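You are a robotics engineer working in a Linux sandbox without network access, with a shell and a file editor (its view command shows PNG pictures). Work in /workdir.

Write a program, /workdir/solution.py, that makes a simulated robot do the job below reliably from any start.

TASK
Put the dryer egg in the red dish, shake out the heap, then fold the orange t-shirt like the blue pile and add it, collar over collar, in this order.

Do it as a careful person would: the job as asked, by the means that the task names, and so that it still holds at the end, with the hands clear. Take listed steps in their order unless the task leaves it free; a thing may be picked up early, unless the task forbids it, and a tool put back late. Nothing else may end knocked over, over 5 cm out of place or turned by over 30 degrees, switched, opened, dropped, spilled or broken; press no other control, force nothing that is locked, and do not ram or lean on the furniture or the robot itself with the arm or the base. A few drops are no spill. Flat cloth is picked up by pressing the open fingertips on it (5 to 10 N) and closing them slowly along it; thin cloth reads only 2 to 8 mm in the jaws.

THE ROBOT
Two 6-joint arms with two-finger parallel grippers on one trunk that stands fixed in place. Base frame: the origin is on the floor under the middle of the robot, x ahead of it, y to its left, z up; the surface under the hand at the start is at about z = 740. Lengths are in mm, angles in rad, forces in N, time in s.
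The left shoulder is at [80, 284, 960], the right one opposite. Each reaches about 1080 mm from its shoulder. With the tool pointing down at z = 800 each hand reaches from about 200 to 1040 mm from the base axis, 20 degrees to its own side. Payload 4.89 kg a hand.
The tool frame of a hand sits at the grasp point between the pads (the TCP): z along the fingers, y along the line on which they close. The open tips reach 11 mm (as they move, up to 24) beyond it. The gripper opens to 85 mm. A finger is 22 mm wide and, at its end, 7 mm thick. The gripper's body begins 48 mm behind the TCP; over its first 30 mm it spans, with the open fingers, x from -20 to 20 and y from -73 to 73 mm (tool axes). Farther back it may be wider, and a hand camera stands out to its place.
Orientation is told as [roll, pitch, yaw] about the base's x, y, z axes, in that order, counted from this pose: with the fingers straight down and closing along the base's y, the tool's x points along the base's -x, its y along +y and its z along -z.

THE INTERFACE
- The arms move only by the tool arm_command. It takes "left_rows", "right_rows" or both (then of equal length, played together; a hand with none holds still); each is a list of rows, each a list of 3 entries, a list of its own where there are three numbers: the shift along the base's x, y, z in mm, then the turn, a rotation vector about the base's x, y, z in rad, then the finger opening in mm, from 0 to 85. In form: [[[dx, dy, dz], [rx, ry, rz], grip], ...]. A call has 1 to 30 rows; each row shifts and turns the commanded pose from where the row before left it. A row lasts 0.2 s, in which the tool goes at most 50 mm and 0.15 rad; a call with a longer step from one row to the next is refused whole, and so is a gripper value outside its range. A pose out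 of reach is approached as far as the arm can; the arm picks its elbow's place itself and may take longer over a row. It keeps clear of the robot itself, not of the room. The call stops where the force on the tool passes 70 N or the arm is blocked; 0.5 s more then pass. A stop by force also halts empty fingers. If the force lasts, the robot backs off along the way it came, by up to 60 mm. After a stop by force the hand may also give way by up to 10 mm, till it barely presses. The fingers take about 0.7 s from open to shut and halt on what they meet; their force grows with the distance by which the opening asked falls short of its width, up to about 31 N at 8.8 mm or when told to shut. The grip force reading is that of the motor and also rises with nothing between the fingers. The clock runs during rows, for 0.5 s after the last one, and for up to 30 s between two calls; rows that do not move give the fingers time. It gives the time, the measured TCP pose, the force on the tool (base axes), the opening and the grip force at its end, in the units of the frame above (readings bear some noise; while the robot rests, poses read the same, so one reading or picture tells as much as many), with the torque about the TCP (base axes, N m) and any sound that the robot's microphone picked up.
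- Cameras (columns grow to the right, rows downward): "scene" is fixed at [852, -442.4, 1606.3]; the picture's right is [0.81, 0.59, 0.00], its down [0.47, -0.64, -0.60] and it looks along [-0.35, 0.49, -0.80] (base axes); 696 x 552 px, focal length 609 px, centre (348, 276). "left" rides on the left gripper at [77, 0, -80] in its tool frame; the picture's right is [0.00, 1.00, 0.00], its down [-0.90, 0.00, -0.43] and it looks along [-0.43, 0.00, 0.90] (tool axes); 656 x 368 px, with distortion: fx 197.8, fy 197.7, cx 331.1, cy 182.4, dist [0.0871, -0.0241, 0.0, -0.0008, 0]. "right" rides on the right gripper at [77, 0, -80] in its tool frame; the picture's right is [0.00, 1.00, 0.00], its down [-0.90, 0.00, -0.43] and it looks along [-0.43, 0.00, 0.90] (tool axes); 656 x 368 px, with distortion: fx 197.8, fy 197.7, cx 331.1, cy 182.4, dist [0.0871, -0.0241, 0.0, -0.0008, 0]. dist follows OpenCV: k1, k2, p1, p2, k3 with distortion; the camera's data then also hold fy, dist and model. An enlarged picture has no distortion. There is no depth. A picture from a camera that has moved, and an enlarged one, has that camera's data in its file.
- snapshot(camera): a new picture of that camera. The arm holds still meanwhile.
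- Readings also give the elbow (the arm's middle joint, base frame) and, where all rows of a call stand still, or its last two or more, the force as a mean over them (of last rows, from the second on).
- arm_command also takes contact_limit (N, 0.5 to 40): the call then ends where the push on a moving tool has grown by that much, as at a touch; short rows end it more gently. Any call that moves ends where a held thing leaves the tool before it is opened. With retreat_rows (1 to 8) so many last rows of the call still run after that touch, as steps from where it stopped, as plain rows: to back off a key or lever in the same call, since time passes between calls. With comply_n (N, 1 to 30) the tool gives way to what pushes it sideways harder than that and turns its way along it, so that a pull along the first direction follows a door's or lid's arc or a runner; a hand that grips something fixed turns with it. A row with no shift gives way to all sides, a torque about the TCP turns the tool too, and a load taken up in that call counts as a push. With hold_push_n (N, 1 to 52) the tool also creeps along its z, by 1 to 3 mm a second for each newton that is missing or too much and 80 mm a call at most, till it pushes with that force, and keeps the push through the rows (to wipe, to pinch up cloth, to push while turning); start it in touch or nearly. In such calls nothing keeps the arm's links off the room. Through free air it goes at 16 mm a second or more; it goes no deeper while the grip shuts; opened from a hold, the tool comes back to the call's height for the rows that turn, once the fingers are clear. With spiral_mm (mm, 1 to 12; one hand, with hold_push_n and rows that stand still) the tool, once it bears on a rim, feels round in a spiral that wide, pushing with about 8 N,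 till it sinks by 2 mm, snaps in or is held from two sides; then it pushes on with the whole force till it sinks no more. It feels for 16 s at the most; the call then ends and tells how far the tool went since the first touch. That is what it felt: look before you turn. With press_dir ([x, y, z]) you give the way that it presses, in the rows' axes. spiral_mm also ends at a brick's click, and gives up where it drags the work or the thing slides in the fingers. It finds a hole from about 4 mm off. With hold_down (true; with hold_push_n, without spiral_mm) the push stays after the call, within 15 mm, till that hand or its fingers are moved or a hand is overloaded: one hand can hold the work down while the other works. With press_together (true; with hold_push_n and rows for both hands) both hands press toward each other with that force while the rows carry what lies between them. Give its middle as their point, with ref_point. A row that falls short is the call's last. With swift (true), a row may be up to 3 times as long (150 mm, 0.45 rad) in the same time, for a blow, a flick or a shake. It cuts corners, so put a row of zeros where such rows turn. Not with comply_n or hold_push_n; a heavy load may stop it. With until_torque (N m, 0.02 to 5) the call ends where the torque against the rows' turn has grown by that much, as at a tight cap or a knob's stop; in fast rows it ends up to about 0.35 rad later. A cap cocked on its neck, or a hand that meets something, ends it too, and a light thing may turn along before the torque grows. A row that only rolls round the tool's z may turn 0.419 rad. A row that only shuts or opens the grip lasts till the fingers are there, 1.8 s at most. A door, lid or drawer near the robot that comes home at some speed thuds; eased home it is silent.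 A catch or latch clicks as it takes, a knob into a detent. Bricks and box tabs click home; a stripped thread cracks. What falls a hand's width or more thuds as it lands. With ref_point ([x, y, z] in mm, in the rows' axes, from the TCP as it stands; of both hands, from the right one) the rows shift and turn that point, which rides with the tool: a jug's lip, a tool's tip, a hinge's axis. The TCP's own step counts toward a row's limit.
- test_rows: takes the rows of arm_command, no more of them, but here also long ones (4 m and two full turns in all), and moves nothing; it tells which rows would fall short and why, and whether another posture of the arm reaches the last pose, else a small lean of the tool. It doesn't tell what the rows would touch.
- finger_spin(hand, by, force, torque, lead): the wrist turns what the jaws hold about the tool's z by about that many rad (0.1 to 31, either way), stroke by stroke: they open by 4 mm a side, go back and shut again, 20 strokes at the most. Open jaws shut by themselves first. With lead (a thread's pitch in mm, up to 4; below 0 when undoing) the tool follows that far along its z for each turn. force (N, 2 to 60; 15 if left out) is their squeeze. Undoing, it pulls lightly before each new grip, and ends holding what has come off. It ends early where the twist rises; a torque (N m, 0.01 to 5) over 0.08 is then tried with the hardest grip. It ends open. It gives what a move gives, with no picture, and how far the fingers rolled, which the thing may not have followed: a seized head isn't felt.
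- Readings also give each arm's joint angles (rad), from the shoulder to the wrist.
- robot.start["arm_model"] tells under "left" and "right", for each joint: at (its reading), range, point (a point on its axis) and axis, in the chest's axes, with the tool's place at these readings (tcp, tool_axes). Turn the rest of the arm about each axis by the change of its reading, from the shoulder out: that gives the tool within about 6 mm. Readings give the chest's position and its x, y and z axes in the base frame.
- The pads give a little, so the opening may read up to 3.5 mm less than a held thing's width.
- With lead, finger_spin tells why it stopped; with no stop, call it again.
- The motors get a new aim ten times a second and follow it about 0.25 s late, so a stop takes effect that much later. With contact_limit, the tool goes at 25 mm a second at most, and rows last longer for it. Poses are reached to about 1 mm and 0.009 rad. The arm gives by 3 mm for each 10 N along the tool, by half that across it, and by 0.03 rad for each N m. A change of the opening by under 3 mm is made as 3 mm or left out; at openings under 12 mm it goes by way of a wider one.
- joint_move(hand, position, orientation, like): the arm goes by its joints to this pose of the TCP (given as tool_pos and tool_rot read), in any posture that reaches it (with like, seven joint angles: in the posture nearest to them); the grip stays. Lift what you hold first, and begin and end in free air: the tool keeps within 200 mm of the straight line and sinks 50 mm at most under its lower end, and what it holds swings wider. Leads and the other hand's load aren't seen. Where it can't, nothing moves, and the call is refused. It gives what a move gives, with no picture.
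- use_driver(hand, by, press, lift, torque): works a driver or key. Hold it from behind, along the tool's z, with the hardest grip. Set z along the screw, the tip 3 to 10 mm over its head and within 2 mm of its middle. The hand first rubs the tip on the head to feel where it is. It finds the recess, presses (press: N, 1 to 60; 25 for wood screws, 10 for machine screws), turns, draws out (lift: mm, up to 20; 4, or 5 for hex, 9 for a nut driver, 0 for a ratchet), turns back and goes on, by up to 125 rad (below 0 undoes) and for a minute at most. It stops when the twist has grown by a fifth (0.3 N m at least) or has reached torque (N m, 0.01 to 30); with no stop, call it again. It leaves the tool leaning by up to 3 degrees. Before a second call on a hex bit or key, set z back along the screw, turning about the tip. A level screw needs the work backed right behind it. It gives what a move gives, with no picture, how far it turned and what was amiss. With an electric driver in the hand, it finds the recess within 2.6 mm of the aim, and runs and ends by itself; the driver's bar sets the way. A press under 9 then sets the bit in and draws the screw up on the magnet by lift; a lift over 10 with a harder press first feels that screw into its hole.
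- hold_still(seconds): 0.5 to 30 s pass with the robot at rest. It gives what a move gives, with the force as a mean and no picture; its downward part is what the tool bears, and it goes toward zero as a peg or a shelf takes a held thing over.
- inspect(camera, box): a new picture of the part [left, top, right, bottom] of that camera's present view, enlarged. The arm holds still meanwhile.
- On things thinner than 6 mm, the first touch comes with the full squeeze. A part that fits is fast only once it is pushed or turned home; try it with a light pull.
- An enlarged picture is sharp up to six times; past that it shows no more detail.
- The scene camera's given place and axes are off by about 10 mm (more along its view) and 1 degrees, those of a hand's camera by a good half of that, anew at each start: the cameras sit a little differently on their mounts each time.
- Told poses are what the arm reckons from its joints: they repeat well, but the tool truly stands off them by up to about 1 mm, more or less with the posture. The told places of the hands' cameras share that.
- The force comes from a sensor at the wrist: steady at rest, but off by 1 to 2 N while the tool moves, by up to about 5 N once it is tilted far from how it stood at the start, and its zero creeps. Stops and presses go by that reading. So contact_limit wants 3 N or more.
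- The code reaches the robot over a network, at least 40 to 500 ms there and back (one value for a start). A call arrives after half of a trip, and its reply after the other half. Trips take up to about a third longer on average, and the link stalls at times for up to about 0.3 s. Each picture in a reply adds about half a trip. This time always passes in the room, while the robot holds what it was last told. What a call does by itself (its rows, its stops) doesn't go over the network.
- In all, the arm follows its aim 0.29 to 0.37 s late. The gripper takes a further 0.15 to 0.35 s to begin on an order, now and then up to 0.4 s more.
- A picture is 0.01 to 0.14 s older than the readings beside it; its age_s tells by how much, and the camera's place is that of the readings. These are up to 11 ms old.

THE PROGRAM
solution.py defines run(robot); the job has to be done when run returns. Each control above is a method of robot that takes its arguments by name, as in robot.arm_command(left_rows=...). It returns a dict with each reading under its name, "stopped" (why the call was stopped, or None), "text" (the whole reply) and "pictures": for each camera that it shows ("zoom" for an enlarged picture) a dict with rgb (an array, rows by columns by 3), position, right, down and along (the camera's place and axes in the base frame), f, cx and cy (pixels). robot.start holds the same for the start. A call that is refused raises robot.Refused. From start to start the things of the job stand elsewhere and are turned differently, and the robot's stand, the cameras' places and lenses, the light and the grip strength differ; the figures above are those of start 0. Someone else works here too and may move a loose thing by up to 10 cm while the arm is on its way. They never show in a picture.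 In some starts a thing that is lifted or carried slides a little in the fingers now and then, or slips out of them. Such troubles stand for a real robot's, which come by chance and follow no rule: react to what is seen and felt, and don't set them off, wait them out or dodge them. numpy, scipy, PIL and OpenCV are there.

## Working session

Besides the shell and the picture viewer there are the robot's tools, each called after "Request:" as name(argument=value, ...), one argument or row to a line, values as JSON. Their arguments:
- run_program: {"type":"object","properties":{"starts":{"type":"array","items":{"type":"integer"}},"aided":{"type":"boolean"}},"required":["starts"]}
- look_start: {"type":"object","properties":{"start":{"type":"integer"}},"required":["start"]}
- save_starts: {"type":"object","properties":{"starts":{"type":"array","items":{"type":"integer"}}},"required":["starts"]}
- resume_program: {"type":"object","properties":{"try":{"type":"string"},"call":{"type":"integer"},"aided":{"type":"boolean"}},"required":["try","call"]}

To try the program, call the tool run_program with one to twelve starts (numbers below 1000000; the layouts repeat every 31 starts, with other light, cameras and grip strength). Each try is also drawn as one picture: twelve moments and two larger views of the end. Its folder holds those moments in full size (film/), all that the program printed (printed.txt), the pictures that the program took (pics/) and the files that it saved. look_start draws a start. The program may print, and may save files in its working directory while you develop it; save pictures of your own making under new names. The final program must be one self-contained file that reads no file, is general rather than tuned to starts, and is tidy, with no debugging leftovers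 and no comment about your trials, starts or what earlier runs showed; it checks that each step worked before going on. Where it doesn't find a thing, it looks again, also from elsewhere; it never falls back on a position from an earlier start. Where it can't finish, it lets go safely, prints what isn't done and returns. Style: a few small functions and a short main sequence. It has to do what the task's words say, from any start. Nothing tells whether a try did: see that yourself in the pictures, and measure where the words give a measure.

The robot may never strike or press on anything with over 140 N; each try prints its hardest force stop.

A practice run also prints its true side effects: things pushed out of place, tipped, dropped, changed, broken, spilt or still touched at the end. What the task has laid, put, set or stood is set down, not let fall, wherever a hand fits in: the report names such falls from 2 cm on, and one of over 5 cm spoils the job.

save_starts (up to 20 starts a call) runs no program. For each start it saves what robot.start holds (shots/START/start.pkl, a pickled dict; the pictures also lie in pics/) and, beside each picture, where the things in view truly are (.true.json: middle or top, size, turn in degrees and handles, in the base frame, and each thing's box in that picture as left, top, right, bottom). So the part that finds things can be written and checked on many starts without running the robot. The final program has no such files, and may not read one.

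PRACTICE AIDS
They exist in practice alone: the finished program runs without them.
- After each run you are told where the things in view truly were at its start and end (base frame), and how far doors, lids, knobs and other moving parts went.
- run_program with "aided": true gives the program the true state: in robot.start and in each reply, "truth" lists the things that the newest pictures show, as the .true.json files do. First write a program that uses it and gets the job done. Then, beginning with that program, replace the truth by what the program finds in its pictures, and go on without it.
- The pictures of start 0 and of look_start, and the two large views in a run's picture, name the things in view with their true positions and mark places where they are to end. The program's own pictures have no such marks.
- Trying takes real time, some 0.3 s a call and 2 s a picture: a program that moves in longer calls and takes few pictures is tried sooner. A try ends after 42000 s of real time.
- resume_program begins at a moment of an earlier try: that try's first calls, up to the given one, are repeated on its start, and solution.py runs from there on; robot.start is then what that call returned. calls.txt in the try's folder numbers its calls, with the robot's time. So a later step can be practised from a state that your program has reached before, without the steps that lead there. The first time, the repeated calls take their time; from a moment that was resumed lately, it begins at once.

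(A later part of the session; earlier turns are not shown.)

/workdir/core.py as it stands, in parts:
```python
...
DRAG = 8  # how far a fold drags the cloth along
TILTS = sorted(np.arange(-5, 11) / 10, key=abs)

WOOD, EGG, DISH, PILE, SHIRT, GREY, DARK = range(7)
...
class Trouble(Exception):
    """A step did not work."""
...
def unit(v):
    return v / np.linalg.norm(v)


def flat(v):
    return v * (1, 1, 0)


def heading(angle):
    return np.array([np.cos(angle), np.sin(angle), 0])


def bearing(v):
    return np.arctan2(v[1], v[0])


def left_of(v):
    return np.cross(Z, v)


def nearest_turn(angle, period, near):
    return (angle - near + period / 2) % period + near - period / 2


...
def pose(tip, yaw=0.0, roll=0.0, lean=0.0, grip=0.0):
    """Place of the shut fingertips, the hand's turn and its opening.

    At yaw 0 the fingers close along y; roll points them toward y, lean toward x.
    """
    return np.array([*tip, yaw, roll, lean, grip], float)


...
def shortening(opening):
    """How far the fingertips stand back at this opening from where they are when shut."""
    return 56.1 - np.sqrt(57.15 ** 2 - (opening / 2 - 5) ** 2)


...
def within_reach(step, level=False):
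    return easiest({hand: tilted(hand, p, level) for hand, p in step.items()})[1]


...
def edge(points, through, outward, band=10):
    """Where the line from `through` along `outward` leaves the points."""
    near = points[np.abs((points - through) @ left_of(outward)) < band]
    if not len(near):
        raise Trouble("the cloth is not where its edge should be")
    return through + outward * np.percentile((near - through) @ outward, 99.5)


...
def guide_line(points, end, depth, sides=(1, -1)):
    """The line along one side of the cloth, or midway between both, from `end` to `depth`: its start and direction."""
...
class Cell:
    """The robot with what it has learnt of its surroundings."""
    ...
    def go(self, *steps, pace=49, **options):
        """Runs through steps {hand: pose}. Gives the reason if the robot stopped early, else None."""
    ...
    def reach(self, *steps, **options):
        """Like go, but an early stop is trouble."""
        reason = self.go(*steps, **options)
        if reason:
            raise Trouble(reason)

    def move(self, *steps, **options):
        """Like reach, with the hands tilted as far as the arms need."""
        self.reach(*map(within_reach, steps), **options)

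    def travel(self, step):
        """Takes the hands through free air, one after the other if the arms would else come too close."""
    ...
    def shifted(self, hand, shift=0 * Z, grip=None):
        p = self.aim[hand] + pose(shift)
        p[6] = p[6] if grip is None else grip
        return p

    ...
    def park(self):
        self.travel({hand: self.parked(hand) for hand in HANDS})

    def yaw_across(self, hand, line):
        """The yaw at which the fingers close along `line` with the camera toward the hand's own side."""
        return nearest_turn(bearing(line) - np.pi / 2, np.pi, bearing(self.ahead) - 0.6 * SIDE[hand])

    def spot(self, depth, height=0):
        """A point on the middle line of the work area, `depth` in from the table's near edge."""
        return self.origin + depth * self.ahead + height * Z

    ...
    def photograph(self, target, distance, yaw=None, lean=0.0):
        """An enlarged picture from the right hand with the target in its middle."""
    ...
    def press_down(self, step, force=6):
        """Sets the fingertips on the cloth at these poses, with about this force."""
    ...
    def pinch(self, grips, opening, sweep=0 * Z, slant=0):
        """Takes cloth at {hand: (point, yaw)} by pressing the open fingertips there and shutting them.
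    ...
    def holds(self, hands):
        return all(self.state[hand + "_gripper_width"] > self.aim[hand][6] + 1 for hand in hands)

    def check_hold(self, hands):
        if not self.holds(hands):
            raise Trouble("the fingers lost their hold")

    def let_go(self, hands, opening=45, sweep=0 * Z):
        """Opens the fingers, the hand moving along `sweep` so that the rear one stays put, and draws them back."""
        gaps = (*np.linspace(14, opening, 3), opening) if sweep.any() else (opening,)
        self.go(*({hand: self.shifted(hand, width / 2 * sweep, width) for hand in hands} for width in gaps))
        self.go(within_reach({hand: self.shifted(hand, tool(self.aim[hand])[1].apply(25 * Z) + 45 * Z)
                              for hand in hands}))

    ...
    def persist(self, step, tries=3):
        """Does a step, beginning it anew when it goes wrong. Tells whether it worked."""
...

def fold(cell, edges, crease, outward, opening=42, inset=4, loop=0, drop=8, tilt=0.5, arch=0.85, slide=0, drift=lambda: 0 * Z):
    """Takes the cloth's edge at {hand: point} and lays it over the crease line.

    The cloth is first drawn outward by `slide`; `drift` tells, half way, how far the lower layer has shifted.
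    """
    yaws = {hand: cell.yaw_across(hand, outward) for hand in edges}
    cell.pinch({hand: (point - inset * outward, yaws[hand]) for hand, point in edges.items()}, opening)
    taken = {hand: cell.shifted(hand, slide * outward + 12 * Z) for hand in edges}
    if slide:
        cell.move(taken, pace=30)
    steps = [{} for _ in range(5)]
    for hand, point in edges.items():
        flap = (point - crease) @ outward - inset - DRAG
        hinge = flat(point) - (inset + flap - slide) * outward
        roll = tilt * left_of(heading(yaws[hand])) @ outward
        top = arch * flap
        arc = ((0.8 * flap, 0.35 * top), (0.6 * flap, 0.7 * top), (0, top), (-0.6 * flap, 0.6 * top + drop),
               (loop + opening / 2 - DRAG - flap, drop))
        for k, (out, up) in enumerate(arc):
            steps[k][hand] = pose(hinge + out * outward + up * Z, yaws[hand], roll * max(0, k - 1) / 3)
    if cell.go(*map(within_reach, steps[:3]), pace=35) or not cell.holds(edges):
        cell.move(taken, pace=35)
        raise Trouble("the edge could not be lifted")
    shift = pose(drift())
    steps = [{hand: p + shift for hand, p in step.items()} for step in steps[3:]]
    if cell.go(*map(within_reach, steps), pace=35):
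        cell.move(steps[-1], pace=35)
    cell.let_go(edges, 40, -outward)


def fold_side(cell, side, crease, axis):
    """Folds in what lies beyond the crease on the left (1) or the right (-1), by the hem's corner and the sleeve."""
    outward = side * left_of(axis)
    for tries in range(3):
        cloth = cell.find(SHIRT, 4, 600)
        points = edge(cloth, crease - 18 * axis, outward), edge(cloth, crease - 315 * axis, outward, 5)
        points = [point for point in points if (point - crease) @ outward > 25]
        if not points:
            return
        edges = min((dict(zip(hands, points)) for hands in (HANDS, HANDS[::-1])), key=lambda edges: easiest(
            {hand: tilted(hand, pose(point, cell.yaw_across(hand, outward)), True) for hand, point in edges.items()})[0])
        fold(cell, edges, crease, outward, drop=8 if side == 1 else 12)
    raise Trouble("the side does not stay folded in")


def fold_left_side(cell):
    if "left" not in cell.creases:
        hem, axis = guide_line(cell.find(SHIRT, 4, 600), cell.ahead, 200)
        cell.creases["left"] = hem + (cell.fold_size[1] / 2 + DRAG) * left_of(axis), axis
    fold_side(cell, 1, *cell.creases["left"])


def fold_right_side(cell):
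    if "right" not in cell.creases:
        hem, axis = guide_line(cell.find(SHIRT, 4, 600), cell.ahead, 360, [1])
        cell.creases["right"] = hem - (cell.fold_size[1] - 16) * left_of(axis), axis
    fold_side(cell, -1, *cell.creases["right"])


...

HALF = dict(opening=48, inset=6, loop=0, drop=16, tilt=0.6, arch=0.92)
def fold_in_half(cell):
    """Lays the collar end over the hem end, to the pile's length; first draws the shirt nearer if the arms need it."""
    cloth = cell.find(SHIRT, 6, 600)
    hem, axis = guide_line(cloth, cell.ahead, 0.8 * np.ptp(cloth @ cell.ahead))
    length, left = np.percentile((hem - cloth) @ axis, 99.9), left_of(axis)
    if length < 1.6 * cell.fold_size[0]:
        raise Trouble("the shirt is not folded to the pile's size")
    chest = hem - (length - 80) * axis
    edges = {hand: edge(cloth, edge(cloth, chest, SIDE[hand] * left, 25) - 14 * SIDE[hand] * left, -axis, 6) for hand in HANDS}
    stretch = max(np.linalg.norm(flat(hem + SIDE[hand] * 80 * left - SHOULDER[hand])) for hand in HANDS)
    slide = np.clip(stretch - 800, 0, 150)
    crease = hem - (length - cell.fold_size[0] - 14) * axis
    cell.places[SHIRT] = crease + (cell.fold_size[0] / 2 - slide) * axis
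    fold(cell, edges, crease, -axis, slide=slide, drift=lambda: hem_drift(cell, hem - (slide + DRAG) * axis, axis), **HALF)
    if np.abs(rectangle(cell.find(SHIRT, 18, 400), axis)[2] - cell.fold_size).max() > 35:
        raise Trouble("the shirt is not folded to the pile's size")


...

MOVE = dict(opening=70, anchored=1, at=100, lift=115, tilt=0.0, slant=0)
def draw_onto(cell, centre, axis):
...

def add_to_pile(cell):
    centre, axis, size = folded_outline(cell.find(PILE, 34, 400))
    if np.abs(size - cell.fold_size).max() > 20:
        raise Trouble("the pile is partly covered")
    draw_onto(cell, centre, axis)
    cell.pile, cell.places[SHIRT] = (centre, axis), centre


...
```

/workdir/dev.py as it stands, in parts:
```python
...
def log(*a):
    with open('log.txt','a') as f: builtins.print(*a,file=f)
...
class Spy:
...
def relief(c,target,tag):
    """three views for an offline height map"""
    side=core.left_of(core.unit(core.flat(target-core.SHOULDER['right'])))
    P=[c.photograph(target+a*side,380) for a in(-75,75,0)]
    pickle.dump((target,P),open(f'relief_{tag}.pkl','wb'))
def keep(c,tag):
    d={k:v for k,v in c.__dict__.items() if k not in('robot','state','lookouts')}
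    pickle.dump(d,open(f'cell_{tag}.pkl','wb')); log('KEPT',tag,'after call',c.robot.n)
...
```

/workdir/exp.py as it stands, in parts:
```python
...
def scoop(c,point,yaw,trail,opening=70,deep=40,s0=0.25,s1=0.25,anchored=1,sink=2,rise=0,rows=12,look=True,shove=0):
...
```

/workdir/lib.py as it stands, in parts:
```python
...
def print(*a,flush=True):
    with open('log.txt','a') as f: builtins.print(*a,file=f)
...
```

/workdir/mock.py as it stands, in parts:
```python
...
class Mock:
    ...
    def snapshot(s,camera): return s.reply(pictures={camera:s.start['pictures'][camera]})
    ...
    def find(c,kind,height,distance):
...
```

```bash
cd /workdir && sed -n 350,525p core.py
```

```text
        def room(poses):
            return min(40, *(gap(*(arm(hand, a[hand] + t * (b[hand] - a[hand]))[1] for hand in HANDS))
                             for a, b in zip(poses, poses[1:]) for t in np.linspace(0, 1, 8)))

        orders = [HANDS], [["left"], ["right"]], [["right"], ["left"]]
        return self.go(*max((route(early, turns) for early in (False, True) for turns in orders), key=room)[1:])

    def shifted(self, hand, shift=0 * Z, grip=None):
        p = self.aim[hand] + pose(shift)
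        p[6] = p[6] if grip is None else grip
        return p

    def parked(self, hand):
        return pose((330, 580 * SIDE[hand], 300), -0.8 * SIDE[hand], grip=self.aim[hand][6])

    def park(self):
        self.travel({hand: self.parked(hand) for hand in HANDS})

    def yaw_across(self, hand, line):
        """The yaw at which the fingers close along `line` with the camera toward the hand's own side."""
        return nearest_turn(bearing(line) - np.pi / 2, np.pi, bearing(self.ahead) - 0.6 * SIDE[hand])

    def spot(self, depth, height=0):
        """A point on the middle line of the work area, `depth` in from the table's near edge."""
        return self.origin + depth * self.ahead + height * Z

    def abreast(self, depth, height, span):
        """Poses for both hands, `span` apart on either side of that line."""
        return {hand: pose(self.spot(depth, height) + SIDE[hand] * span / 2 * self.left,
                           self.yaw_across(hand, self.ahead)) for hand in HANDS}

    def picture(self, reply):
        picture = next(iter(reply["pictures"].values()))
        return dict(picture, position=picture["position"] - TABLE_HEIGHT * Z)

    def photograph(self, target, distance, yaw=None, lean=0.0):
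        """An enlarged picture from the right hand with the target in its middle."""
        yaw = bearing(target - SHOULDER["right"]) if yaw is None else yaw
        views = []
        for tilt in TILTS:
            ahead, _, back = tool(pose(target, yaw, lean=lean + tilt))[1].as_matrix().T
            views.append(pose(target + (0.985 * distance - 104) * back + (77 - 0.17 * distance) * ahead,
                              yaw, lean=lean + tilt, grip=85))
        step = easiest({"left": [self.parked("left")], "right": views})[1]
        if self.travel(step):
            for hand in HANDS:
                self.go({hand: step[hand]})
        return remounted(self.picture(self.robot.inspect(camera="right", box=[150, 0, 510, 230])), self.mount)

    def find(self, kind, height, distance):
        """The points that a thing covers at this height. Looks again till it is seen whole, from above."""
        for _ in range(4):
            if kind in self.places:
                near = flat(self.places.pop(kind)) + height * Z
                points, rgb = plan_view(self.photograph(near, distance), near, 0.7 * distance, distance / 400)
                seen = largest(ndimage.binary_closing(classify(rgb, self.wood) == kind, iterations=2))
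                if seen.sum() > 200:
                    self.places[kind] = points[seen].mean(0)
                    whole = ndimage.binary_erosion(rgb.any(-1), iterations=4)[seen].all()
                    if whole and np.linalg.norm(self.places[kind] - near) < 0.2 * distance:
                        return points[seen]
                    distance *= 1 if whole else 1.1
                    continue
            survey(self)
        raise Trouble(f"the {NAMES[kind]} was not found")

    def press_down(self, step, force=6):
        """Sets the fingertips on the cloth at these poses, with about this force."""
        self.reach({hand: p + pose(25 * Z) for hand, p in step.items()})
        unloaded = {hand: self.state[hand + "_force"][2] for hand in step}
        self.reach({hand: p + pose(10 * Z) for hand, p in step.items()}, step)
        for _ in range(3):
            excess = {hand: self.state[hand + "_force"][2] - unloaded[hand] - force for hand in step}
            if max(map(abs, excess.values())) < 3:
                return
            self.reach({hand: self.shifted(hand, excess[hand] / 4 * Z) for hand in step})

    def pinch(self, grips, opening, sweep=0 * Z, slant=0):
        """Takes cloth at {hand: (point, yaw)} by pressing the open fingertips there and shutting them.

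        With `sweep`, the finger on that side stays put. A hand that gets nothing takes a wider bite.
        """
        low = within_reach({hand: pose(point, yaw, slant, grip=opening) for hand, (point, yaw) in grips.items()}, level=True)
        self.travel(within_reach({hand: p + pose(130 * Z) for hand, p in low.items()}))
        for bite in np.minimum(opening + np.array([0, 12, 24]), 85):
            self.press_down({hand: p + pose(-shortening(bite) * Z, grip=bite - opening) for hand, p in low.items()})
            if sweep.any():
                self.reach(*({hand: self.shifted(hand, ((bite - width) * sweep + (shortening(bite) - shortening(width)) * Z) / 2,
                                                 width) for hand in low} for width in (*np.linspace(bite, 14, 6)[1:], 0, 0)))
            else:
                self.reach({hand: self.shifted(hand, grip=0) for hand in low})
            low = {hand: p for hand, p in low.items() if not self.holds([hand])}
            if not low:
                return
        raise Trouble("the fingers got no cloth")

    def holds(self, hands):
        return all(self.state[hand + "_gripper_width"] > self.aim[hand][6] + 1 for hand in hands)

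    def check_hold(self, hands):
        if not self.holds(hands):
            raise Trouble("the fingers lost their hold")

    def let_go(self, hands, opening=45, sweep=0 * Z):
        """Opens the fingers, the hand moving along `sweep` so that the rear one stays put, and draws them back."""
        gaps = (*np.linspace(14, opening, 3), opening) if sweep.any() else (opening,)
        self.go(*({hand: self.shifted(hand, width / 2 * sweep, width) for hand in hands} for width in gaps))
        self.go(within_reach({hand: self.shifted(hand, tool(self.aim[hand])[1].apply(25 * Z) + 45 * Z)
                              for hand in hands}))

    def back_off(self):
        """Sets down what the hands hold and lets go."""
        holding = [hand for hand in HANDS if self.holds([hand])]
        if holding:
            self.go({hand: self.shifted(hand, (6 - self.aim[hand][2]) * Z) for hand in holding}, contact_limit=5)
        for hand in HANDS:
            self.let_go([hand], max(56, self.aim[hand][6]))

    def persist(self, step, tries=3):
        """Does a step, beginning it anew when it goes wrong. Tells whether it worked."""
        for _ in range(tries):
            try:
                step(self)
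                return True
            except (Trouble, self.robot.Refused, ValueError) as trouble:
                print(f"{step.__name__}: {trouble}")
                self.back_off()
        return False


# Getting to know the table

def survey(cell):
    """Looks round with both hands, each time from elsewhere, for the table and the rough places of the things."""
    lookout, views = np.array(next(cell.lookouts)), []
    for lean in (-0.25, 0.3):
        cell.travel(within_reach({hand: pose(lookout * (1, SIDE[hand], 1), lean=lean, grip=85) for hand in HANDS}))
        for hand in HANDS:
            points, rgb = plan_view(cell.picture(cell.robot.snapshot(camera=hand)), 750 * X, 1100, 5)
            kinds, wood = surfaces(rgb, cell.wood)
            views.append(kinds)
    cell.wood = wood
    count = {kind: (np.array(views) == kind).sum(0) for kind in range(DARK)}
    cell.table = centre, ahead, depth, length = fit_table(points, np.sign(count[WOOD] - count[GREY]))
    inside = (abs((points - centre) @ ahead) < depth - 10) & (abs((points - centre) @ left_of(ahead)) < length - 10)
    for kind in NAMES:
        seen = largest(inside & (count[kind] >= count[WOOD].clip(1)))
        if seen.any():
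            cell.places[kind] = points[seen].mean(0)


def calibrate(cell):
    """Finds how the right camera really sits on its mount by seeing the egg from several sides."""
    egg = flat(cell.places[EGG]) + 26 * Z
    toward = bearing(egg - SHOULDER["right"])
    sightings = []
    for turn, distance, lean, aside in ((-1.5, 420, 0, 0), (-1.5, 220, -.4, 0), (0, 420, 0, 130),
                                        (1.5, 220, .3, 0), (1.5, 420, 0, 0), (0, 420, .3, -130)):
        picture = cell.photograph(egg + aside * left_of(heading(toward)), distance, toward + turn, lean)
        rows, columns = np.nonzero(largest(classify(picture["rgb"], cell.wood) == EGG))
        if not len(rows):
            raise Trouble("the egg is out of view")
        rays = np.column_stack([columns - picture["cx"], rows - picture["cy"], 0 * rows + picture["f"]])
        ray = (rays / np.linalg.norm(rays, axis=1, keepdims=True) ** 4).sum(0)
        sightings.append((picture, ray[:2] / ray[2] * picture["f"] + (picture["cx"], picture["cy"])))

    def misfit(x):
        misses = [2 * (project(remounted(picture, x[:6]), x[6:]) - pixel) for picture, pixel in sightings]
        return np.concatenate([*misses, x[:3] / 4, x[3:6] / 0.007])

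    cell.mount += least_squares(misfit, [*np.zeros(6), *egg], x_scale=[1, 1, 1, .002, .002, .002, 1, 1, 1]).x[:6]


def near_edge(cell, near, ahead):
    """A point on the table's near edge and the direction square to it, from a close look."""
```

```bash
cd /workdir && cat mont.py relief.py shots.py tmp/stats.py mock.py; ls runs | tail -40; nproc
```

```text
"""python mont.py RUNS name[:k],name SIZE SPAN COLS : plan views by the stage that took them"""
import sys,glob,cv2,numpy as np,re,pickle
sys.path.insert(0,'/workdir'); import core
runs=sorted([r for p in sys.argv[1].split(',') for r in glob.glob('runs/'+p)],key=lambda f:[int(x) for x in re.findall(r'\d+',f)])
cols=sys.argv[2].split(','); S=int(sys.argv[3]); span=float(sys.argv[4]); n=int(sys.argv[5]); L=[]
for r in runs:
    row=[]
    for c in cols:
        nm,k=(c.split(':')+['-1'])[:2]
        try: f=sorted(glob.glob(f'{r}/top_*_{nm}*_4.pkl'))[int(k)]
        except IndexError: row.append(np.zeros((S,S,3),np.uint8)); continue
        o,step,rgb=pickle.load(open(f,'rb')); m=core.largest(core.classify(rgb,np.array([.19,.31]))==core.SHIRT)
        v,u=np.nonzero(m) if m.any() else (np.array([len(m)/2]),)*2; cv,cu=(v.min()+v.max())/2,(u.min()+u.max())/2; k=span/step/S
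        im=cv2.warpAffine(rgb,np.array([[k,0,cu-k*S/2],[0,k,cv-k*S/2]]),(S,S),flags=cv2.INTER_CUBIC|cv2.WARP_INVERSE_MAP)
        for ax,cc in((0,cv),(1,cu)):
            for w in range(-1500,1500,100):
                p=int(((o[ax]-w)/step-cc)/k+S/2)
                if 0<=p<S:
                    if ax==0: im[p,::7]=(0,0,255); cv2.putText(im,str(w),(1,p-2),0,0.33,(0,0,255),1)
                    else: im[::7,p]=(0,0,255); cv2.putText(im,str(w),(p+1,10),0,0.33,(0,0,255),1)
        t=r[5:].replace('_start',':')+' '+nm[:9]; cv2.putText(im,t,(30,S-5),0,0.45,(0,0,0),3); cv2.putText(im,t,(30,S-5),0,0.45,(0,255,0),1); row.append(im)
    if any(x.any() for x in row): L+=row
while len(L)%n: L.append(L[0]*0)
cv2.imwrite('tmp/v.png',np.vstack([np.hstack(L[i:i+n]) for i in range(0,len(L),n)])[...,::-1])
"""python relief.py RUNS tag,tag SIZE COLS : picture + height map, in the pile's frame for 'end'"""
import sys,glob,cv2,numpy as np,re,pickle,os
sys.path.insert(0,'/workdir'); import core
from core import X,Y,Z
def sweep(f,centre,axis,half,lo,hi,step=1.25):
    target,P=pickle.load(open(f,'rb')); t=np.arange(half,-half,-step)
    G=core.flat(centre)+t[:,None,None]*axis+t[None,:,None]*core.left_of(axis)
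    Q=[]
    for p in P:
        g=np.log(p['rgb'].astype(np.float32)+10); g=cv2.GaussianBlur(g,(0,0),0.7); g=g-cv2.GaussianBlur(g,(0,0),6); Q.append(dict(p,rgb=g))
    H=np.arange(lo,hi,1.5); C=[]
    for h in H:
        V=[core.colours(q,G+h*Z) for q in Q]; m=sum(V)/len(V)
        e=sum(((v-m)**2).sum(-1) for v in V); n=sum((v**2).sum(-1) for v in V)
        C.append(cv2.GaussianBlur(e,(0,0),4.5)/(cv2.GaussianBlur(n,(0,0),4.5)+1e-6))
    h=cv2.medianBlur(H[np.argmin(C,0)].astype(np.float32),5)
    return G,h,P
def panel(r,tag,S):
    f=f'{r}/relief_{tag}.pkl'
    if not os.path.exists(f): return None
    target,P=pickle.load(open(f,'rb')); base=0; axis=X; half=260 if tag=='strip' else 150; size=None
    if tag=='end': target,axis,size=pickle.load(open(r+'/pile.pkl','rb')); base=42
    elif r.split('start')[1] and int(r.split('start')[1])%31==1: axis=core.heading(np.pi/4)
    G,h,P=sweep(f,target,axis,half,-6,base+60,half/120)
    rgb=core.colours(P[2],G+(base+12)*Z); m=core.largest(core.classify(rgb,np.array([.19,.31]))==core.SHIRT)
    inner=core.ndimage.binary_erosion(m,iterations=8); v=h[inner]-base
    col=cv2.applyColorMap(np.clip((h-base)*255/45,0,255).astype(np.uint8),cv2.COLORMAP_TURBO)[...,::-1]*m[...,None]
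    txt=f"h {np.percentile(v,5):.0f}/{np.median(v):.0f}/{np.percentile(v,98):.0f} sd {v.std():.1f}"
    ce,ax,sz=core.rectangle(G[m],axis); txt2=f"{sz[0]:.0f}x{sz[1]:.0f} fill {m.sum()*(half/120)**2/sz[0]/sz[1]:.2f}"
    rgb=cv2.resize(rgb,(S,S),interpolation=cv2.INTER_CUBIC); col=cv2.resize(col.astype(np.uint8),(S,S))
    if size is not None:
        k=S/2/half
        cv2.rectangle(rgb,(int(S/2-size[1]/2*k),int(S/2-size[0]/2*k)),(int(S/2+size[1]/2*k),int(S/2+size[0]/2*k)),(0,255,0),1)
        d=G[m]-core.flat(target); L=core.left_of(axis)
        out=[np.percentile(d@u,99.8)-s/2 for u,s in((axis,size[0]),(-axis,size[0]),(L,size[1]),(-L,size[1]))]
        txt2+=" F%+.0f N%+.0f L%+.0f R%+.0f"%tuple(out)+f" {np.degrees(core.bearing(ax)-core.bearing(axis)):+.0f}d"
    for im,t,y in((rgb,r[5:].replace('_start',':')+' '+tag,14),(col,txt,14),(rgb,txt2,S-5)):
        cv2.putText(im,t,(3,y),0,0.42,(0,0,0),3); cv2.putText(im,t,(3,y),0,0.42,(255,255,255),1)
    print(r[5:],tag,txt,txt2)
    return [rgb,col]
if __name__=='__main__':
    runs=sorted([r for p in sys.argv[1].split(',') for r in glob.glob('runs/'+p)],key=lambda f:[int(x) for x in re.findall(r'\d+',f)])
    S,n=int(sys.argv[3]),int(sys.argv[4]); L=[]
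    for r in runs:
        row=[panel(r,t,S) for t in sys.argv[2].split(',')]
        if any(x is not None for x in row):
            for x in row: L+=x or [np.zeros((S,S,3),np.uint8)]*2
    while len(L)%n: L.append(L[0]*0)
    cv2.imwrite('tmp/v.png',np.vstack([np.hstack(L[i:i+n]) for i in range(0,len(L),n)])[...,::-1])
"""python shots.py RUNS SIZE: the close-ups of each run in a row, with the end relief"""
import sys,glob,cv2,numpy as np,re,relief
runs=sorted([r for p in sys.argv[1].split(',') for r in glob.glob('runs/'+p)]); S=int(sys.argv[2]); R=[]
for r in runs:
    row=[]
    for f in sorted(glob.glob(r+'/shot_*.png')):
        if len(sys.argv)>3 and not any(k in f for k in sys.argv[3].split(',')): continue
        im=cv2.imread(f); im=cv2.resize(im,(S*im.shape[1]//im.shape[0],S),interpolation=cv2.INTER_AREA); w=(im.shape[1]-S)//2; im=im[:,w:w+S].copy()
        cv2.putText(im,r[5:8]+' '+f.split('_')[-1][:-4],(3,14),0,0.45,(0,255,0),1); row.append(im)
    row+=[x[...,::-1] for t in('bundle','end') for x in relief.panel(r,t,S) or []]; R.append(np.hstack(row))
W=max(x.shape[1] for x in R); cv2.imwrite('tmp/v.png',np.vstack([np.pad(x,((0,0),(0,W-x.shape[1]),(0,0))) for x in R]))
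import sys,glob,re,pickle; sys.path.insert(0,'/workdir')
from core import *
def pts(f,kind=SHIRT):
    o,step,rgb=pickle.load(open(f,'rb')); m=largest(ndimage.binary_closing(classify(rgb,np.array([.19,.31]))==kind,iterations=2))
    v,u=np.nonzero(m); return o-v[:,None]*step*X-u[:,None]*step*Y,step
def notch(P,end):
    c,ax,size=rectangle(P,end); tip=(P@ax).max(); return tip-edge(P,flat(P.mean(0)),ax,8)@ax
runs=sorted([r for p in sys.argv[1].split(',') for r in glob.glob('runs/'+p)],key=lambda f:[int(x) for x in re.findall(r'\d+',f)])
for r in runs:
    S=int(r.split('start')[1]); ah=heading(np.pi/4) if S%31==1 else X; out=[r[5:].replace('start','')]
    for nm,k,kind in(('fold_side',0,4),('fold_in_half',0,4),('add_to_pile',-1,4),('add_to_pile',-1,3)):
        F=sorted(glob.glob(f'{r}/top_*_{nm}_{kind}.pkl'))
        if not F: continue
        P,st=pts(F[k],kind); c,ax,size=rectangle(P,ah); A=len(P)*st*st
        if nm=='fold_side':
            hem,ax=guide_line(P,ah,200); d=(P-hem)@left_of(ax); cs=corners(P,ah)
            out.append(f'flat A{A/1000:.0f} L{np.ptp(P@ax):.0f} l{d.max():.0f} r{-d.min():.0f} hem{np.linalg.norm(cs[0]-cs[1]):.0f} {np.degrees(bearing(ax)-bearing(ah)):+.0f}d')
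        else: out.append(f'{size[0]:.0f}x{size[1]:.0f} f{A/size[0]/size[1]:.2f} n{notch(P,ah):.0f}/{notch(P,-ah):.0f}')
    print(' | '.join(out))
"""Kinematic stand-in with painted shapes: checks the code, row limits, reach and arm gaps."""
import numpy as np, pickle, json, os, sys, runpy, copy, cv2, inspect
sys.path.insert(0,'/workdir')
import core
from core import X,Y,Z,heading,left_of
from scipy.spatial.transform import Rotation as Rot
from scipy.spatial.distance import cdist
LAY=pickle.load(open('/workdir/tmp/layouts.pkl','rb')); LAY[18]['dish']=[340,-390]
class Mock:
    class Refused(Exception): pass
    def __init__(s,start):
        s.start=pickle.load(open(f'/workdir/shots/{start}/start.pkl','rb'))
        s.s=copy.deepcopy(s.start); s.n=0; s.t=0; s.bad=[]
    def reply(s,**k):
        r={a:b for a,b in s.s.items() if a not in('pictures','arm_model')}; r.update(text='',stopped=None,pictures={},clock=round(s.t,1)); r.update(k); return r
    def arm(s,h):
        R=Rot.from_euler('xyz',s.s[h+'_tool_rot']); e=R.as_euler('ZXY')
        p=core.pose(np.array(s.s[h+'_tool_pos'])-R.apply([0,0,24.])-[0,0,740],e[0],e[1],-e[2]); sp,b=core.arm(h,p)
        link=core.unit(b[35,:3]-b[27,:3]); fwd=R.apply([1,0,0.]); q6=np.arctan2(np.cross(link,fwd)@R.apply([0,0,-1.]),link@fwd)
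        return sp,b,q6,p
    def arm_command(s,swift=False,contact_limit=None,**kw):
        s.n+=1; k=3 if swift else 1
        rows={h:kw[h+'_rows'] for h in('left','right') if h+'_rows' in kw}
        N=len(next(iter(rows.values()))); assert 1<=N<=30
        stopped=None
        if contact_limit==3 or contact_limit==4: N=min(N,5 if contact_limit==3 else 15); stopped='the force on the tool changed by as much as was asked'
        worst={h:999 for h in rows}; near=999; q=0
        for i in range(N):
            for h in rows:
                d,w,g=rows[h][i]; assert np.linalg.norm(d)<=50*k and np.linalg.norm(w)<=0.15*k and 0<=g<=85,(d,w,g)
                s.s[h+'_tool_pos']=(np.array(s.s[h+'_tool_pos'])+d).tolist(); s.s[h+'_tool_rot']=(Rot.from_rotvec(w)*Rot.from_euler('xyz',s.s[h+'_tool_rot'])).as_euler('xyz').tolist(); s.s[h+'_gripper_width']=45 if g==30 else max(g,3.5)
            a={h:s.arm(h) for h in('left','right')}
            for h in rows: worst[h]=min(worst[h],a[h][0]); q=max(q,abs(a[h][2])); s.s[h+'_force']=[0,0,6*(a[h][3][2]<12)]
            A,B=a['left'][1],a['right'][1]; near=min(near,(cdist(A[:,:3],B[:,:3])-A[:,3:]-B[:,3]).min())
        lean=max(abs(a[h][3][5]) if a[h][3][2]<14 else 0 for h in rows)
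        if min(worst.values())<3 or near<10 or q>2.95 or lean>0.56:
            who='<'.join(f'{x.function}' for x in inspect.stack(0)[1:8] if x.function not in('go','g','move','dry','<module>','reach','run'))
            s.bad.append(f"   call {s.n} {who}: spare {[round(v) for v in worst.values()]} gap {near:.0f} q6 {q:.2f} lean {lean:.2f} ends {[np.round(s.s[h+'_tool_pos']).astype(int).tolist() for h in rows]}")
        s.t+=N*0.2+0.8
        return s.reply(stopped=stopped)
    def snapshot(s,camera): return s.reply(pictures={camera:s.start['pictures'][camera]})
    def inspect(s,camera,box): return s.reply(pictures={'zoom':s.start['pictures'][camera]})
    def hold_still(s,seconds): return s.reply()
def poly(P,o,axis):
    m=np.zeros((500,500),np.uint8); cv2.fillPoly(m,[(np.array(P)/2+250).astype(np.int32)],1)
    v,u=np.nonzero(m); return np.asarray(o,float)+((u-250)*2)[:,None]*left_of(axis)-((v-250)*2)[:,None]*axis
def shape(kind,hem,axis=X):
    P={'a':[(158,0),(158,215),(235,250),(235,270)],'b':[(158,0),(158,245),(195,245),(240,315),(140,390),(55,420),(0,410)],
       'strip':[(92,0),(92,400),(55,430),(0,420)],'bundle':[(95,200),(95,-10),(55,-30),(0,-20)]}
    l=P['strip' if kind=='c' else kind]; r=P['b' if kind=='c' else kind]
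    return poly(l+[(-u,v) for u,v in r[::-1]],hem,axis)
def dry(start,name=None,quiet=False):
    name=name or start; k=start%31; L=LAY[k]
    os.makedirs(f'/workdir/tmp/dry_start{name}',exist_ok=True); os.chdir(f'/workdir/tmp/dry_start{name}'); open('log.txt','w')
    pt=lambda p:np.array([*p[:2],0.]); ah=heading(np.pi/4 if k==1 else 0); e=left_of(ah)
    heap,dish,pile,egg=pt(L['heap']),pt(L['dish']),pt(L['pile'][0]),pt(L['egg']); pax=heading(np.radians(L['pile'][1]+90))
    ed=np.array([603,-103,0.]) if k==1 else np.array([round((dish[0]-88)/50)*50,0,0.])
    ce=np.array([871,123,0.]) if k==1 else np.array([ed[0]+350,pile[1]+355,0])
    sh=next(t for c in('scene','left','right') for t in json.load(open(f'/workdir/shots/{k}/pics/000_{c}.true.json'))['things'] if 'own_corners' in t)
    B,A=[pt(p) for p in sh['own_corners'][2:]]; u=core.unit(A-B); st=dict(n=0)
    def survey(c):
        c.travel(core.within_reach({h:core.pose((500,315*core.SIDE[h],416),lean=0.3,grip=85) for h in core.HANDS}))
        c.table=(ce,ah,350,600); c.places={core.EGG:egg,core.DISH:dish,core.PILE:pile,core.SHIRT:heap}
    core.survey=survey
    def near_edge(c,near,ahead): c.photograph(near+60*ahead,400,core.bearing(ahead)); return near,ahead
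    core.near_edge=near_edge
    box=lambda a,b:[(a,b),(-a,b),(-a,-b),(a,-b)]
    def find(c,kind,height,distance):
        near=core.flat(c.places[kind]); c.photograph(near+height*Z,distance)
        who=inspect.stack(0)[1]; f=who.function
        if kind==core.DISH: return poly(box(50,50),dish,heading(core.bearing(ah)+0.2))
        if kind==core.EGG: return poly(box(23,29),near,heading(-0.3))
        if kind==core.PILE: return poly([(90,110),(-90,110),(-90,-95),(-55,-110),(0,-98),(55,-110),(90,-95)],pile,pax)
        if f=='draw_out': return poly([(-18,20),(-18,-20),(100,-90),(215,-10),(215,50),(100,90)],B,-left_of(u))
        if f=='shake_out': return poly([(-18,20),(-18,-20),(200,-40),(315,-5),(315,60),(200,120)],B-160*e-36*ah,-left_of(core.unit(u+2*e)))
        if f=='pull_flat': return shape('a',c.spot(295),ah)
        if f=='fold_left_side': return shape('b',c.spot(437),ah)
        if f=='fold_right_side': return shape('c',c.spot(437),ah)
        if f=='fold_side': l=who.frame.f_locals; return shape(('b','c','strip')[(l['side']==-1)+l['tries']],c.spot(437),ah)
        if f=='fold_in_half' and height==6: return shape('strip',c.spot(450),ah)
        if f in('draw_onto','fold_in_half'): return poly(box(90,110),near,ah)
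        if f in('lies_flat','spread'): return shape('b',c.spot(437),ah)
        return poly(box(90,110),pile,pax)
    def calibrate(c):
        egg=core.flat(c.places[core.EGG])+26*Z; toward=core.bearing(egg-core.SHOULDER['right'])
        for turn,distance,lean,aside in((-1.5,420,0,0),(-1.5,220,-.4,0),(0,420,0,130),(1.5,220,.3,0),(1.5,420,0,0),(0,420,.3,-130)):
            c.photograph(egg+aside*left_of(heading(toward)),distance,toward+turn,lean)
    _f=core.fold
    core.fold=lambda *a,**k:_f(*a,**{x:y for x,y in k.items() if x!='drift'})
    core.Cell.find=find; core.calibrate=calibrate
    m=Mock(k); runpy.run_path('/workdir/solution.py')['run'](m); print(start,f'(L{k}) ok',m.n,'calls',round(m.t),'s',*[l.strip() for l in open('log.txt') if l.startswith(('FAIL',))]); print(*m.bad,sep='\n') if m.bad else 0
if __name__=='__main__':
    for a in sys.argv[1:]: dry(*map(int,a.split(':')))
018_start131
018_start132
018_start138
018_start140
018_start142
018_start146
018_start148
018_start150
019_start155
019_start157
019_start159
019_start161
019_start163
019_start164
019_start165
019_start166
019_start168
019_start171
019_start174
019_start180
020_start186
020_start187
020_start188
020_start189
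020_start190
020_start194
020_start200
020_start204
020_start205
020_start213
020_start214
020_start218
021_start186
022_start186
023_start186
024_start186
025_start187
026_start187
027_start187
028_start187
2
```

```bash
cd /workdir && cp core.py tmp/core_020.py && python - <<'EOF'
s=open('core.py').read()
def rep(a,b):
    global s
    assert s.count(a)==1,(s.count(a),a); s=s.replace(a,b)
def between(a,b,new):
    global s
    i=s.index(a); j=s.index(b,i); s=s[:i]+new+s[j:]
between('    def pinch(self','    def holds(self','''    def pinch(self, grips, opening):
        """Takes cloth at {hand: (point, yaw)} by pressing the open fingertips there and shutting them.

        A hand that gets nothing takes a wider bite.
        """
        low = within_reach({hand: pose(point, yaw, grip=opening) for hand, (point, yaw) in grips.items()}, level=True)
        self.travel(within_reach({hand: p + pose(130 * Z) for hand, p in low.items()}))
        for bite in np.minimum(opening + np.array([0, 12, 24]), 85):
            self.press_down({hand: p + pose(-shortening(bite) * Z, grip=bite - opening) for hand, p in low.items()})
            self.reach({hand: self.shifted(hand, grip=0) for hand in low})
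            low = {hand: p for hand, p in low.items() if not self.holds([hand])}
            if not low:
                return
        raise Trouble("the fingers got no cloth")

''')
between('def fold(cell','def fold_side(','''def fold(cell, edges, crease, outward, arc, opening, inset, tilt, drop, slide=0, drift=lambda: 0 * Z):
    """Takes the cloth's edge at {hand: point} and lays it over the crease line.

    `arc` is the hands' way, out from the crease and up, in lengths of the flap. The cloth is first drawn outward by
    `slide`; `drift` tells, at the third point of the arc, how far the lower layer has shifted.
    """
    yaws = {hand: cell.yaw_across(hand, outward) for hand in edges}
    cell.pinch({hand: (point - inset * outward, yaws[hand]) for hand, point in edges.items()}, opening)
    taken = {hand: cell.shifted(hand, slide * outward + 12 * Z) for hand in edges}
    if slide:
        cell.move(taken, pace=30)
    steps = [{} for _ in range(len(arc) + 1)]
    for hand, point in edges.items():
        flap = (point - crease) @ outward - inset - DRAG
        hinge = flat(point) - (inset + flap - slide) * outward
        roll = tilt * left_of(heading(yaws[hand])) @ outward
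        for step, (out, up) in zip(steps, [*(flap * np.array(arc)), (opening / 2 - DRAG - flap, drop)]):
            step[hand] = pose(hinge + out * outward + up * Z, yaws[hand], roll * np.clip(0.2 - out / flap, 0, 1))
    if cell.go(*map(within_reach, steps[:3]), pace=35) or not cell.holds(edges):
        cell.move(taken, pace=35)
        raise Trouble("the edge could not be lifted")
    shift = pose(drift())
    steps = [{hand: p + shift for hand, p in step.items()} for step in steps[3:]]
    if cell.go(*map(within_reach, steps), pace=35):
        cell.move(steps[-1], pace=35)
    cell.let_go(edges, 40, -outward)


''')
rep('fold(cell, edges, crease, outward, drop=8 if side == 1 else 12)','fold(cell, edges, crease, outward, HIGH_ARC, opening=42, inset=4, tilt=0.5, drop=8 if side == 1 else 12)')
rep('TILTS = sorted','HIGH_ARC = (0.8, 0.3), (0.6, 0.6), (0, 0.85), (-0.6, 0.6)\nLOW_ARC = (0.8, 0.18), (0.4, 0.3), (-0.1, 0.35), (-0.5, 0.3), (-0.8, 0.2)  # rolls a flap over without it hanging\nTILTS = sorted')
rep('(cell.fold_size[1] / 2 + DRAG) * left_of','(cell.fold_size[1] / 2 + DRAG + 2) * left_of')
rep('(cell.fold_size[1] - 16) * left_of','(cell.fold_size[1] - 12) * left_of')
rep('HALF = dict(opening=48, inset=6, loop=0, drop=16, tilt=0.6, arch=0.92)\n','')
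rep('''    fold(cell, edges, crease, -axis, slide=slide, drift=lambda: hem_drift(cell, hem - (slide + DRAG) * axis, axis), **HALF)
''','''    fold(cell, edges, crease, -axis, LOW_ARC, opening=48, inset=6, tilt=0.6, drop=16, slide=slide,
         drift=lambda: hem_drift(cell, hem - (slide + DRAG) * axis, axis))
''')
between('MOVE = dict','def add_to_pile','''def scoop(cell, point, inward, bite, slant=0.25):
    """Takes all layers of an edge in the right hand: one finger rests on the cloth, the other slides in along the table."""
    yaw = cell.yaw_across("right", inward)
    roll = slant * left_of(heading(yaw)) @ inward
    across, along = np.cos(slant) * inward + np.sin(slant) * Z, np.sin(slant) * inward - np.cos(slant) * Z
    poses = [pose(point + (bite - width * np.cos(slant)) * inward + width / 2 * across + shortening(width) * along,
                  yaw, roll, grip=width) for width in (*np.linspace(70, 12, 13), 6)]
    poses[-1][6] = 0
    lean = within_reach({"right": poses[0]}, level=True)["right"] - poses[0]
    first, *shutting, shut = (p + lean for p in poses)
    cell.travel(within_reach({"right": first + pose(130 * Z)}))
    cell.reach(*({"right": first + pose(height * Z)} for height in (40, 10, 0, 0)))
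    cell.reach(*({"right": p} for p in (*shutting, shut, shut, shut)))
    cell.check_hold(["right"])


def draw_onto(cell, centre, axis, at=100, bite=40, swerve=0.25):
    """Takes the folded shirt by its right side, `at` from the fold, and draws it sideways onto the pile.

    The shirt trails like a cart, so the hand swings out past the pile's middle line to bring it in square.
    """
    cloth, (length, width) = cell.find(SHIRT, 18, 400), cell.fold_size
    middle, back = guide_line(cloth, -cell.ahead, 160)
    trail, laid = left_of(-back), left_of(axis)
    start = edge(cloth, middle - at * back, -trail)
    turn = nearest_turn(bearing(laid) - bearing(trail), 2 * np.pi, 0)
    if abs(turn) > 1 or (start - centre) @ laid < width / 2 + 20:
        raise Trouble("the shirt cannot be drawn onto the pile from where it lies")
    scoop(cell, start, trail, bite)
    goal = centre + (at + 6 - length / 2) * axis + ((start - middle) @ trail + bite - 16) * laid
    start, (yaw, roll), run_up = flat(cell.aim["right"][:3]), cell.aim["right"][3:5], width - bite + 52
    approach = laid - swerve * (start - goal) @ axis / max(100, (start - goal) @ laid - run_up) * axis
    away = unit(goal + run_up * approach - start)
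    cell.move({"right": pose(start + 20 * away + 30 * Z, yaw, roll)},
              {"right": pose(start + 60 * away + 75 * Z, yaw + turn / 3, roll)},
              *({"right": pose(goal + out * approach + up * Z, yaw + turn, roll)} for out, up in
                ((run_up, 85), (run_up - 70, 110), (65, 110), (20, 82), (0, 54))), pace=30)
    cell.check_hold(["right"])
    cell.let_go(["right"], 36, -laid)


''')
open('core.py','w').write(s)
EOF
cat > solution.py <<'EOF'
import sys,os,pickle,traceback; sys.path.insert(0,'/workdir')
import dev
from dev import log
from core import *
import core
_hd=core.hem_drift
def hem_drift(cell,expected,axis):
    d=_hd(cell,expected,axis); log('DRIFT along %.0f left %.0f'%(d@axis,d@left_of(axis))); return d
core.hem_drift=hem_drift
def run(robot):
    S=int(os.getcwd().split('start')[-1]); spy=dev.Spy(robot); c=Cell(spy)
    for _,steps in core.JOB:
        for f in steps:
            if not c.persist(getattr(core,f.__name__),tries=2):
                log('FAILED',f.__name__); spy.snapshot(camera='scene'); c.photograph(c.spot(230,4),700); return
            if f is spread: dev.keep(c,'flat')
            if f is fold_right_side: dev.keep(c,'strip')
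            if f is fold_in_half: dev.relief(c,flat(c.places[SHIRT])+15*Z,'bundle'); dev.keep(c,'bundle')
            if f is add_to_pile:
                ce,ax=c.pile; pickle.dump((ce,ax,c.fold_size),open('pile.pkl','wb')); dev.relief(c,ce+55*Z,'end')
    c.park()
EOF
cp solution.py tmp/driver_full.py
seq 0 30 | xargs -P 2 -n 1 python mock.py 2>&1 | cut -c1-170 | tail -70
python - <<'EOF'
import pickle,numpy as np
L=pickle.load(open('/workdir/tmp/layouts.pkl','rb'))
for k in range(31): print(k,{a:(np.round(b[0]).astype(int).tolist()[:2],round(b[1])) if a=='pile' else np.round(b).astype(int).tolist()[:2] for a,b in L[k].items() if a in('pile','dish')},end='; ')
EOF
```

```text
1 (L1) ok 100 calls 213 s
   call 13 travel<photograph<calibrate<persist: spare [34, -1] gap 397 q6 1.78 lean 0.00 ends [[330, 580, 1064], [877, -229, 1094]]
   call 17 travel<photograph<calibrate<persist: spare [34, -5] gap 433 q6 1.78 lean 0.00 ends [[330, 580, 1064], [893, -316, 1099]]
0 (L0) ok 99 calls 214 s
3 (L3) ok 98 calls 214 s
   call 64 travel<pinch<fold<<lambda><fold_side: spare [0, 172] gap 54 q6 1.63 lean 0.00 ends [[369, -338, 894], [668, -264, 894]]
2 (L2) ok 99 calls 210 s
5 (L5) ok 99 calls 212 s
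4 (L4) ok 98 calls 212 s
   call 64 travel<pinch<fold<<lambda><fold_side: spare [-10, 175] gap 53 q6 1.64 lean 0.00 ends [[320, -287, 894], [618, -211, 894]]
6 (L6) ok 99 calls 216 s
7 (L7) ok 99 calls 208 s
8 (L8) ok 99 calls 213 s
   call 81 let_go<fold<<lambda><fold_in_half<persist: spare [1, 6] gap 90 q6 1.45 lean 0.00 ends [[816, 154, 777], [812, -7, 780]]
9 (L9) ok 99 calls 211 s
10 (L10) ok 99 calls 207 s
11 (L11) ok 99 calls 208 s
   call 81 let_go<fold<<lambda><fold_in_half<persist: spare [2, 20] gap 80 q6 1.42 lean 0.00 ends [[780, 131, 776], [777, -27, 779]]
12 (L12) ok 99 calls 210 s
13 (L13) ok 99 calls 209 s
14 (L14) ok 98 calls 210 s
15 (L15) ok 99 calls 209 s
16 (L16) ok 99 calls 217 s
   call 55 press_down<pinch<fold<<lambda>: spare [79, 95] gap 35 q6 0.72 lean 0.58 ends [[959, 182, 765], [657, 260, 765]]
   call 56 pinch<fold<<lambda><fold_side: spare [79, 95] gap 37 q6 0.72 lean 0.58 ends [[959, 182, 765], [657, 260, 765]]
17 (L17) ok 99 calls 215 s
18 (L18) ok 98 calls 207 s
   call 16 travel<photograph<calibrate<persist: spare [34, -38] gap 215 q6 2.51 lean 0.00 ends [[330, 580, 1064], [341, -421, 905]]
19 (L19) ok 99 calls 210 s
20 (L20) ok 99 calls 209 s
21 (L21) ok 99 calls 209 s
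22 (L22) ok 98 calls 209 s
   call 80 let_go<fold<<lambda><fold_in_half<persist: spare [16, 2] gap 73 q6 1.43 lean 0.00 ends [[768, 135, 776], [766, -22, 777]]
23 (L23) ok 99 calls 208 s
24 (L24) ok 99 calls 213 s
25 (L25) ok 99 calls 215 s
26 (L26) ok 98 calls 208 s
   call 80 let_go<fold<<lambda><fold_in_half<persist: spare [16, 1] gap 73 q6 1.43 lean 0.00 ends [[768, 136, 776], [766, -21, 777]]
27 (L27) ok 99 calls 212 s
   call 55 press_down<pinch<fold<<lambda>: spare [57, 32] gap 34 q6 0.85 lean 0.58 ends [[918, 287, 763], [607, 365, 765]]
   call 56 pinch<fold<<lambda><fold_side: spare [58, 32] gap 38 q6 0.85 lean 0.58 ends [[918, 287, 763], [607, 365, 765]]
28 (L28) ok 99 calls 208 s
29 (L29) ok 99 calls 211 s
30 (L30) ok 99 calls 215 s
0 {'dish': [585, -289], 'pile': ([796, -290], -88)}; 1 {'dish': [891, -288], 'pile': ([1077, -143], -53)}; 2 {'dish': [445, -354], 'pile': ([666, -384], -81)}; 3 {'dish': [319, -754], 'pile': ([551, -780], -92)}; 4 {'dish': [281, -708], 'pile': ([521, -727], -109)}; 5 {'dish': [583, -245], 'pile': ([797, -241], -90)}; 6 {'pile': ([819, -314], -101), 'dish': [585, -338]}; 7 {'pile': ([644, -194], -90), 'dish': [435, -191]}; 8 {'dish': [600, -318], 'pile': ([822, -296], -109)}; 9 {'dish': [540, -390], 'pile': ([749, -407], -93)}; 10 {'dish': [507, -287], 'pile': ([723, -285], -83)}; 11 {'pile': ([667, -305], -78), 'dish': [442, -302]}; 12 {'pile': ([668, -313], -91), 'dish': [431, -332]}; 13 {'dish': [489, -225], 'pile': ([712, -222], -83)}; 14 {'pile': ([609, -322], -100), 'dish': [382, -339]}; 15 {'pile': ([673, -361], -73), 'dish': [453, -368]}; 16 {'dish': [619, -312], 'pile': ([839, -312], -90)}; 17 {'dish': [595, -330], 'pile': ([820, -335], -99)}; 18 {'pile': ([577, -372], -101)}; 19 {'pile': ([662, -342], -104), 'dish': [443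, -345]}; 20 {'dish': [490, -281], 'pile': ([704, -270], -87)}; 21 {'pile': ([666, -356], -97), 'dish': [432, -337]}; 22 {'pile': ([617, -315], -74), 'dish': [388, -282]}; 23 {'pile': ([669, -216], -101), 'dish': [426, -204]}; 24 {'pile': ([665, -483], -89), 'dish': [463, -440]}; 25 {'pile': ([804, -417], -88), 'dish': [583, -400]}; 26 {'pile': ([628, -320], -111), 'dish': [391, -281]}; 27 {'dish': [585, -213], 'pile': ([818, -212], -87)}; 28 {'pile': ([665, -289], -78), 'dish': [420, -324]}; 29 {'dish': [520, -380], 'pile': ([759, -339], -102)}; 30 {'pile': ([806, -416], -77), 'dish': [587, -420]}; 
```

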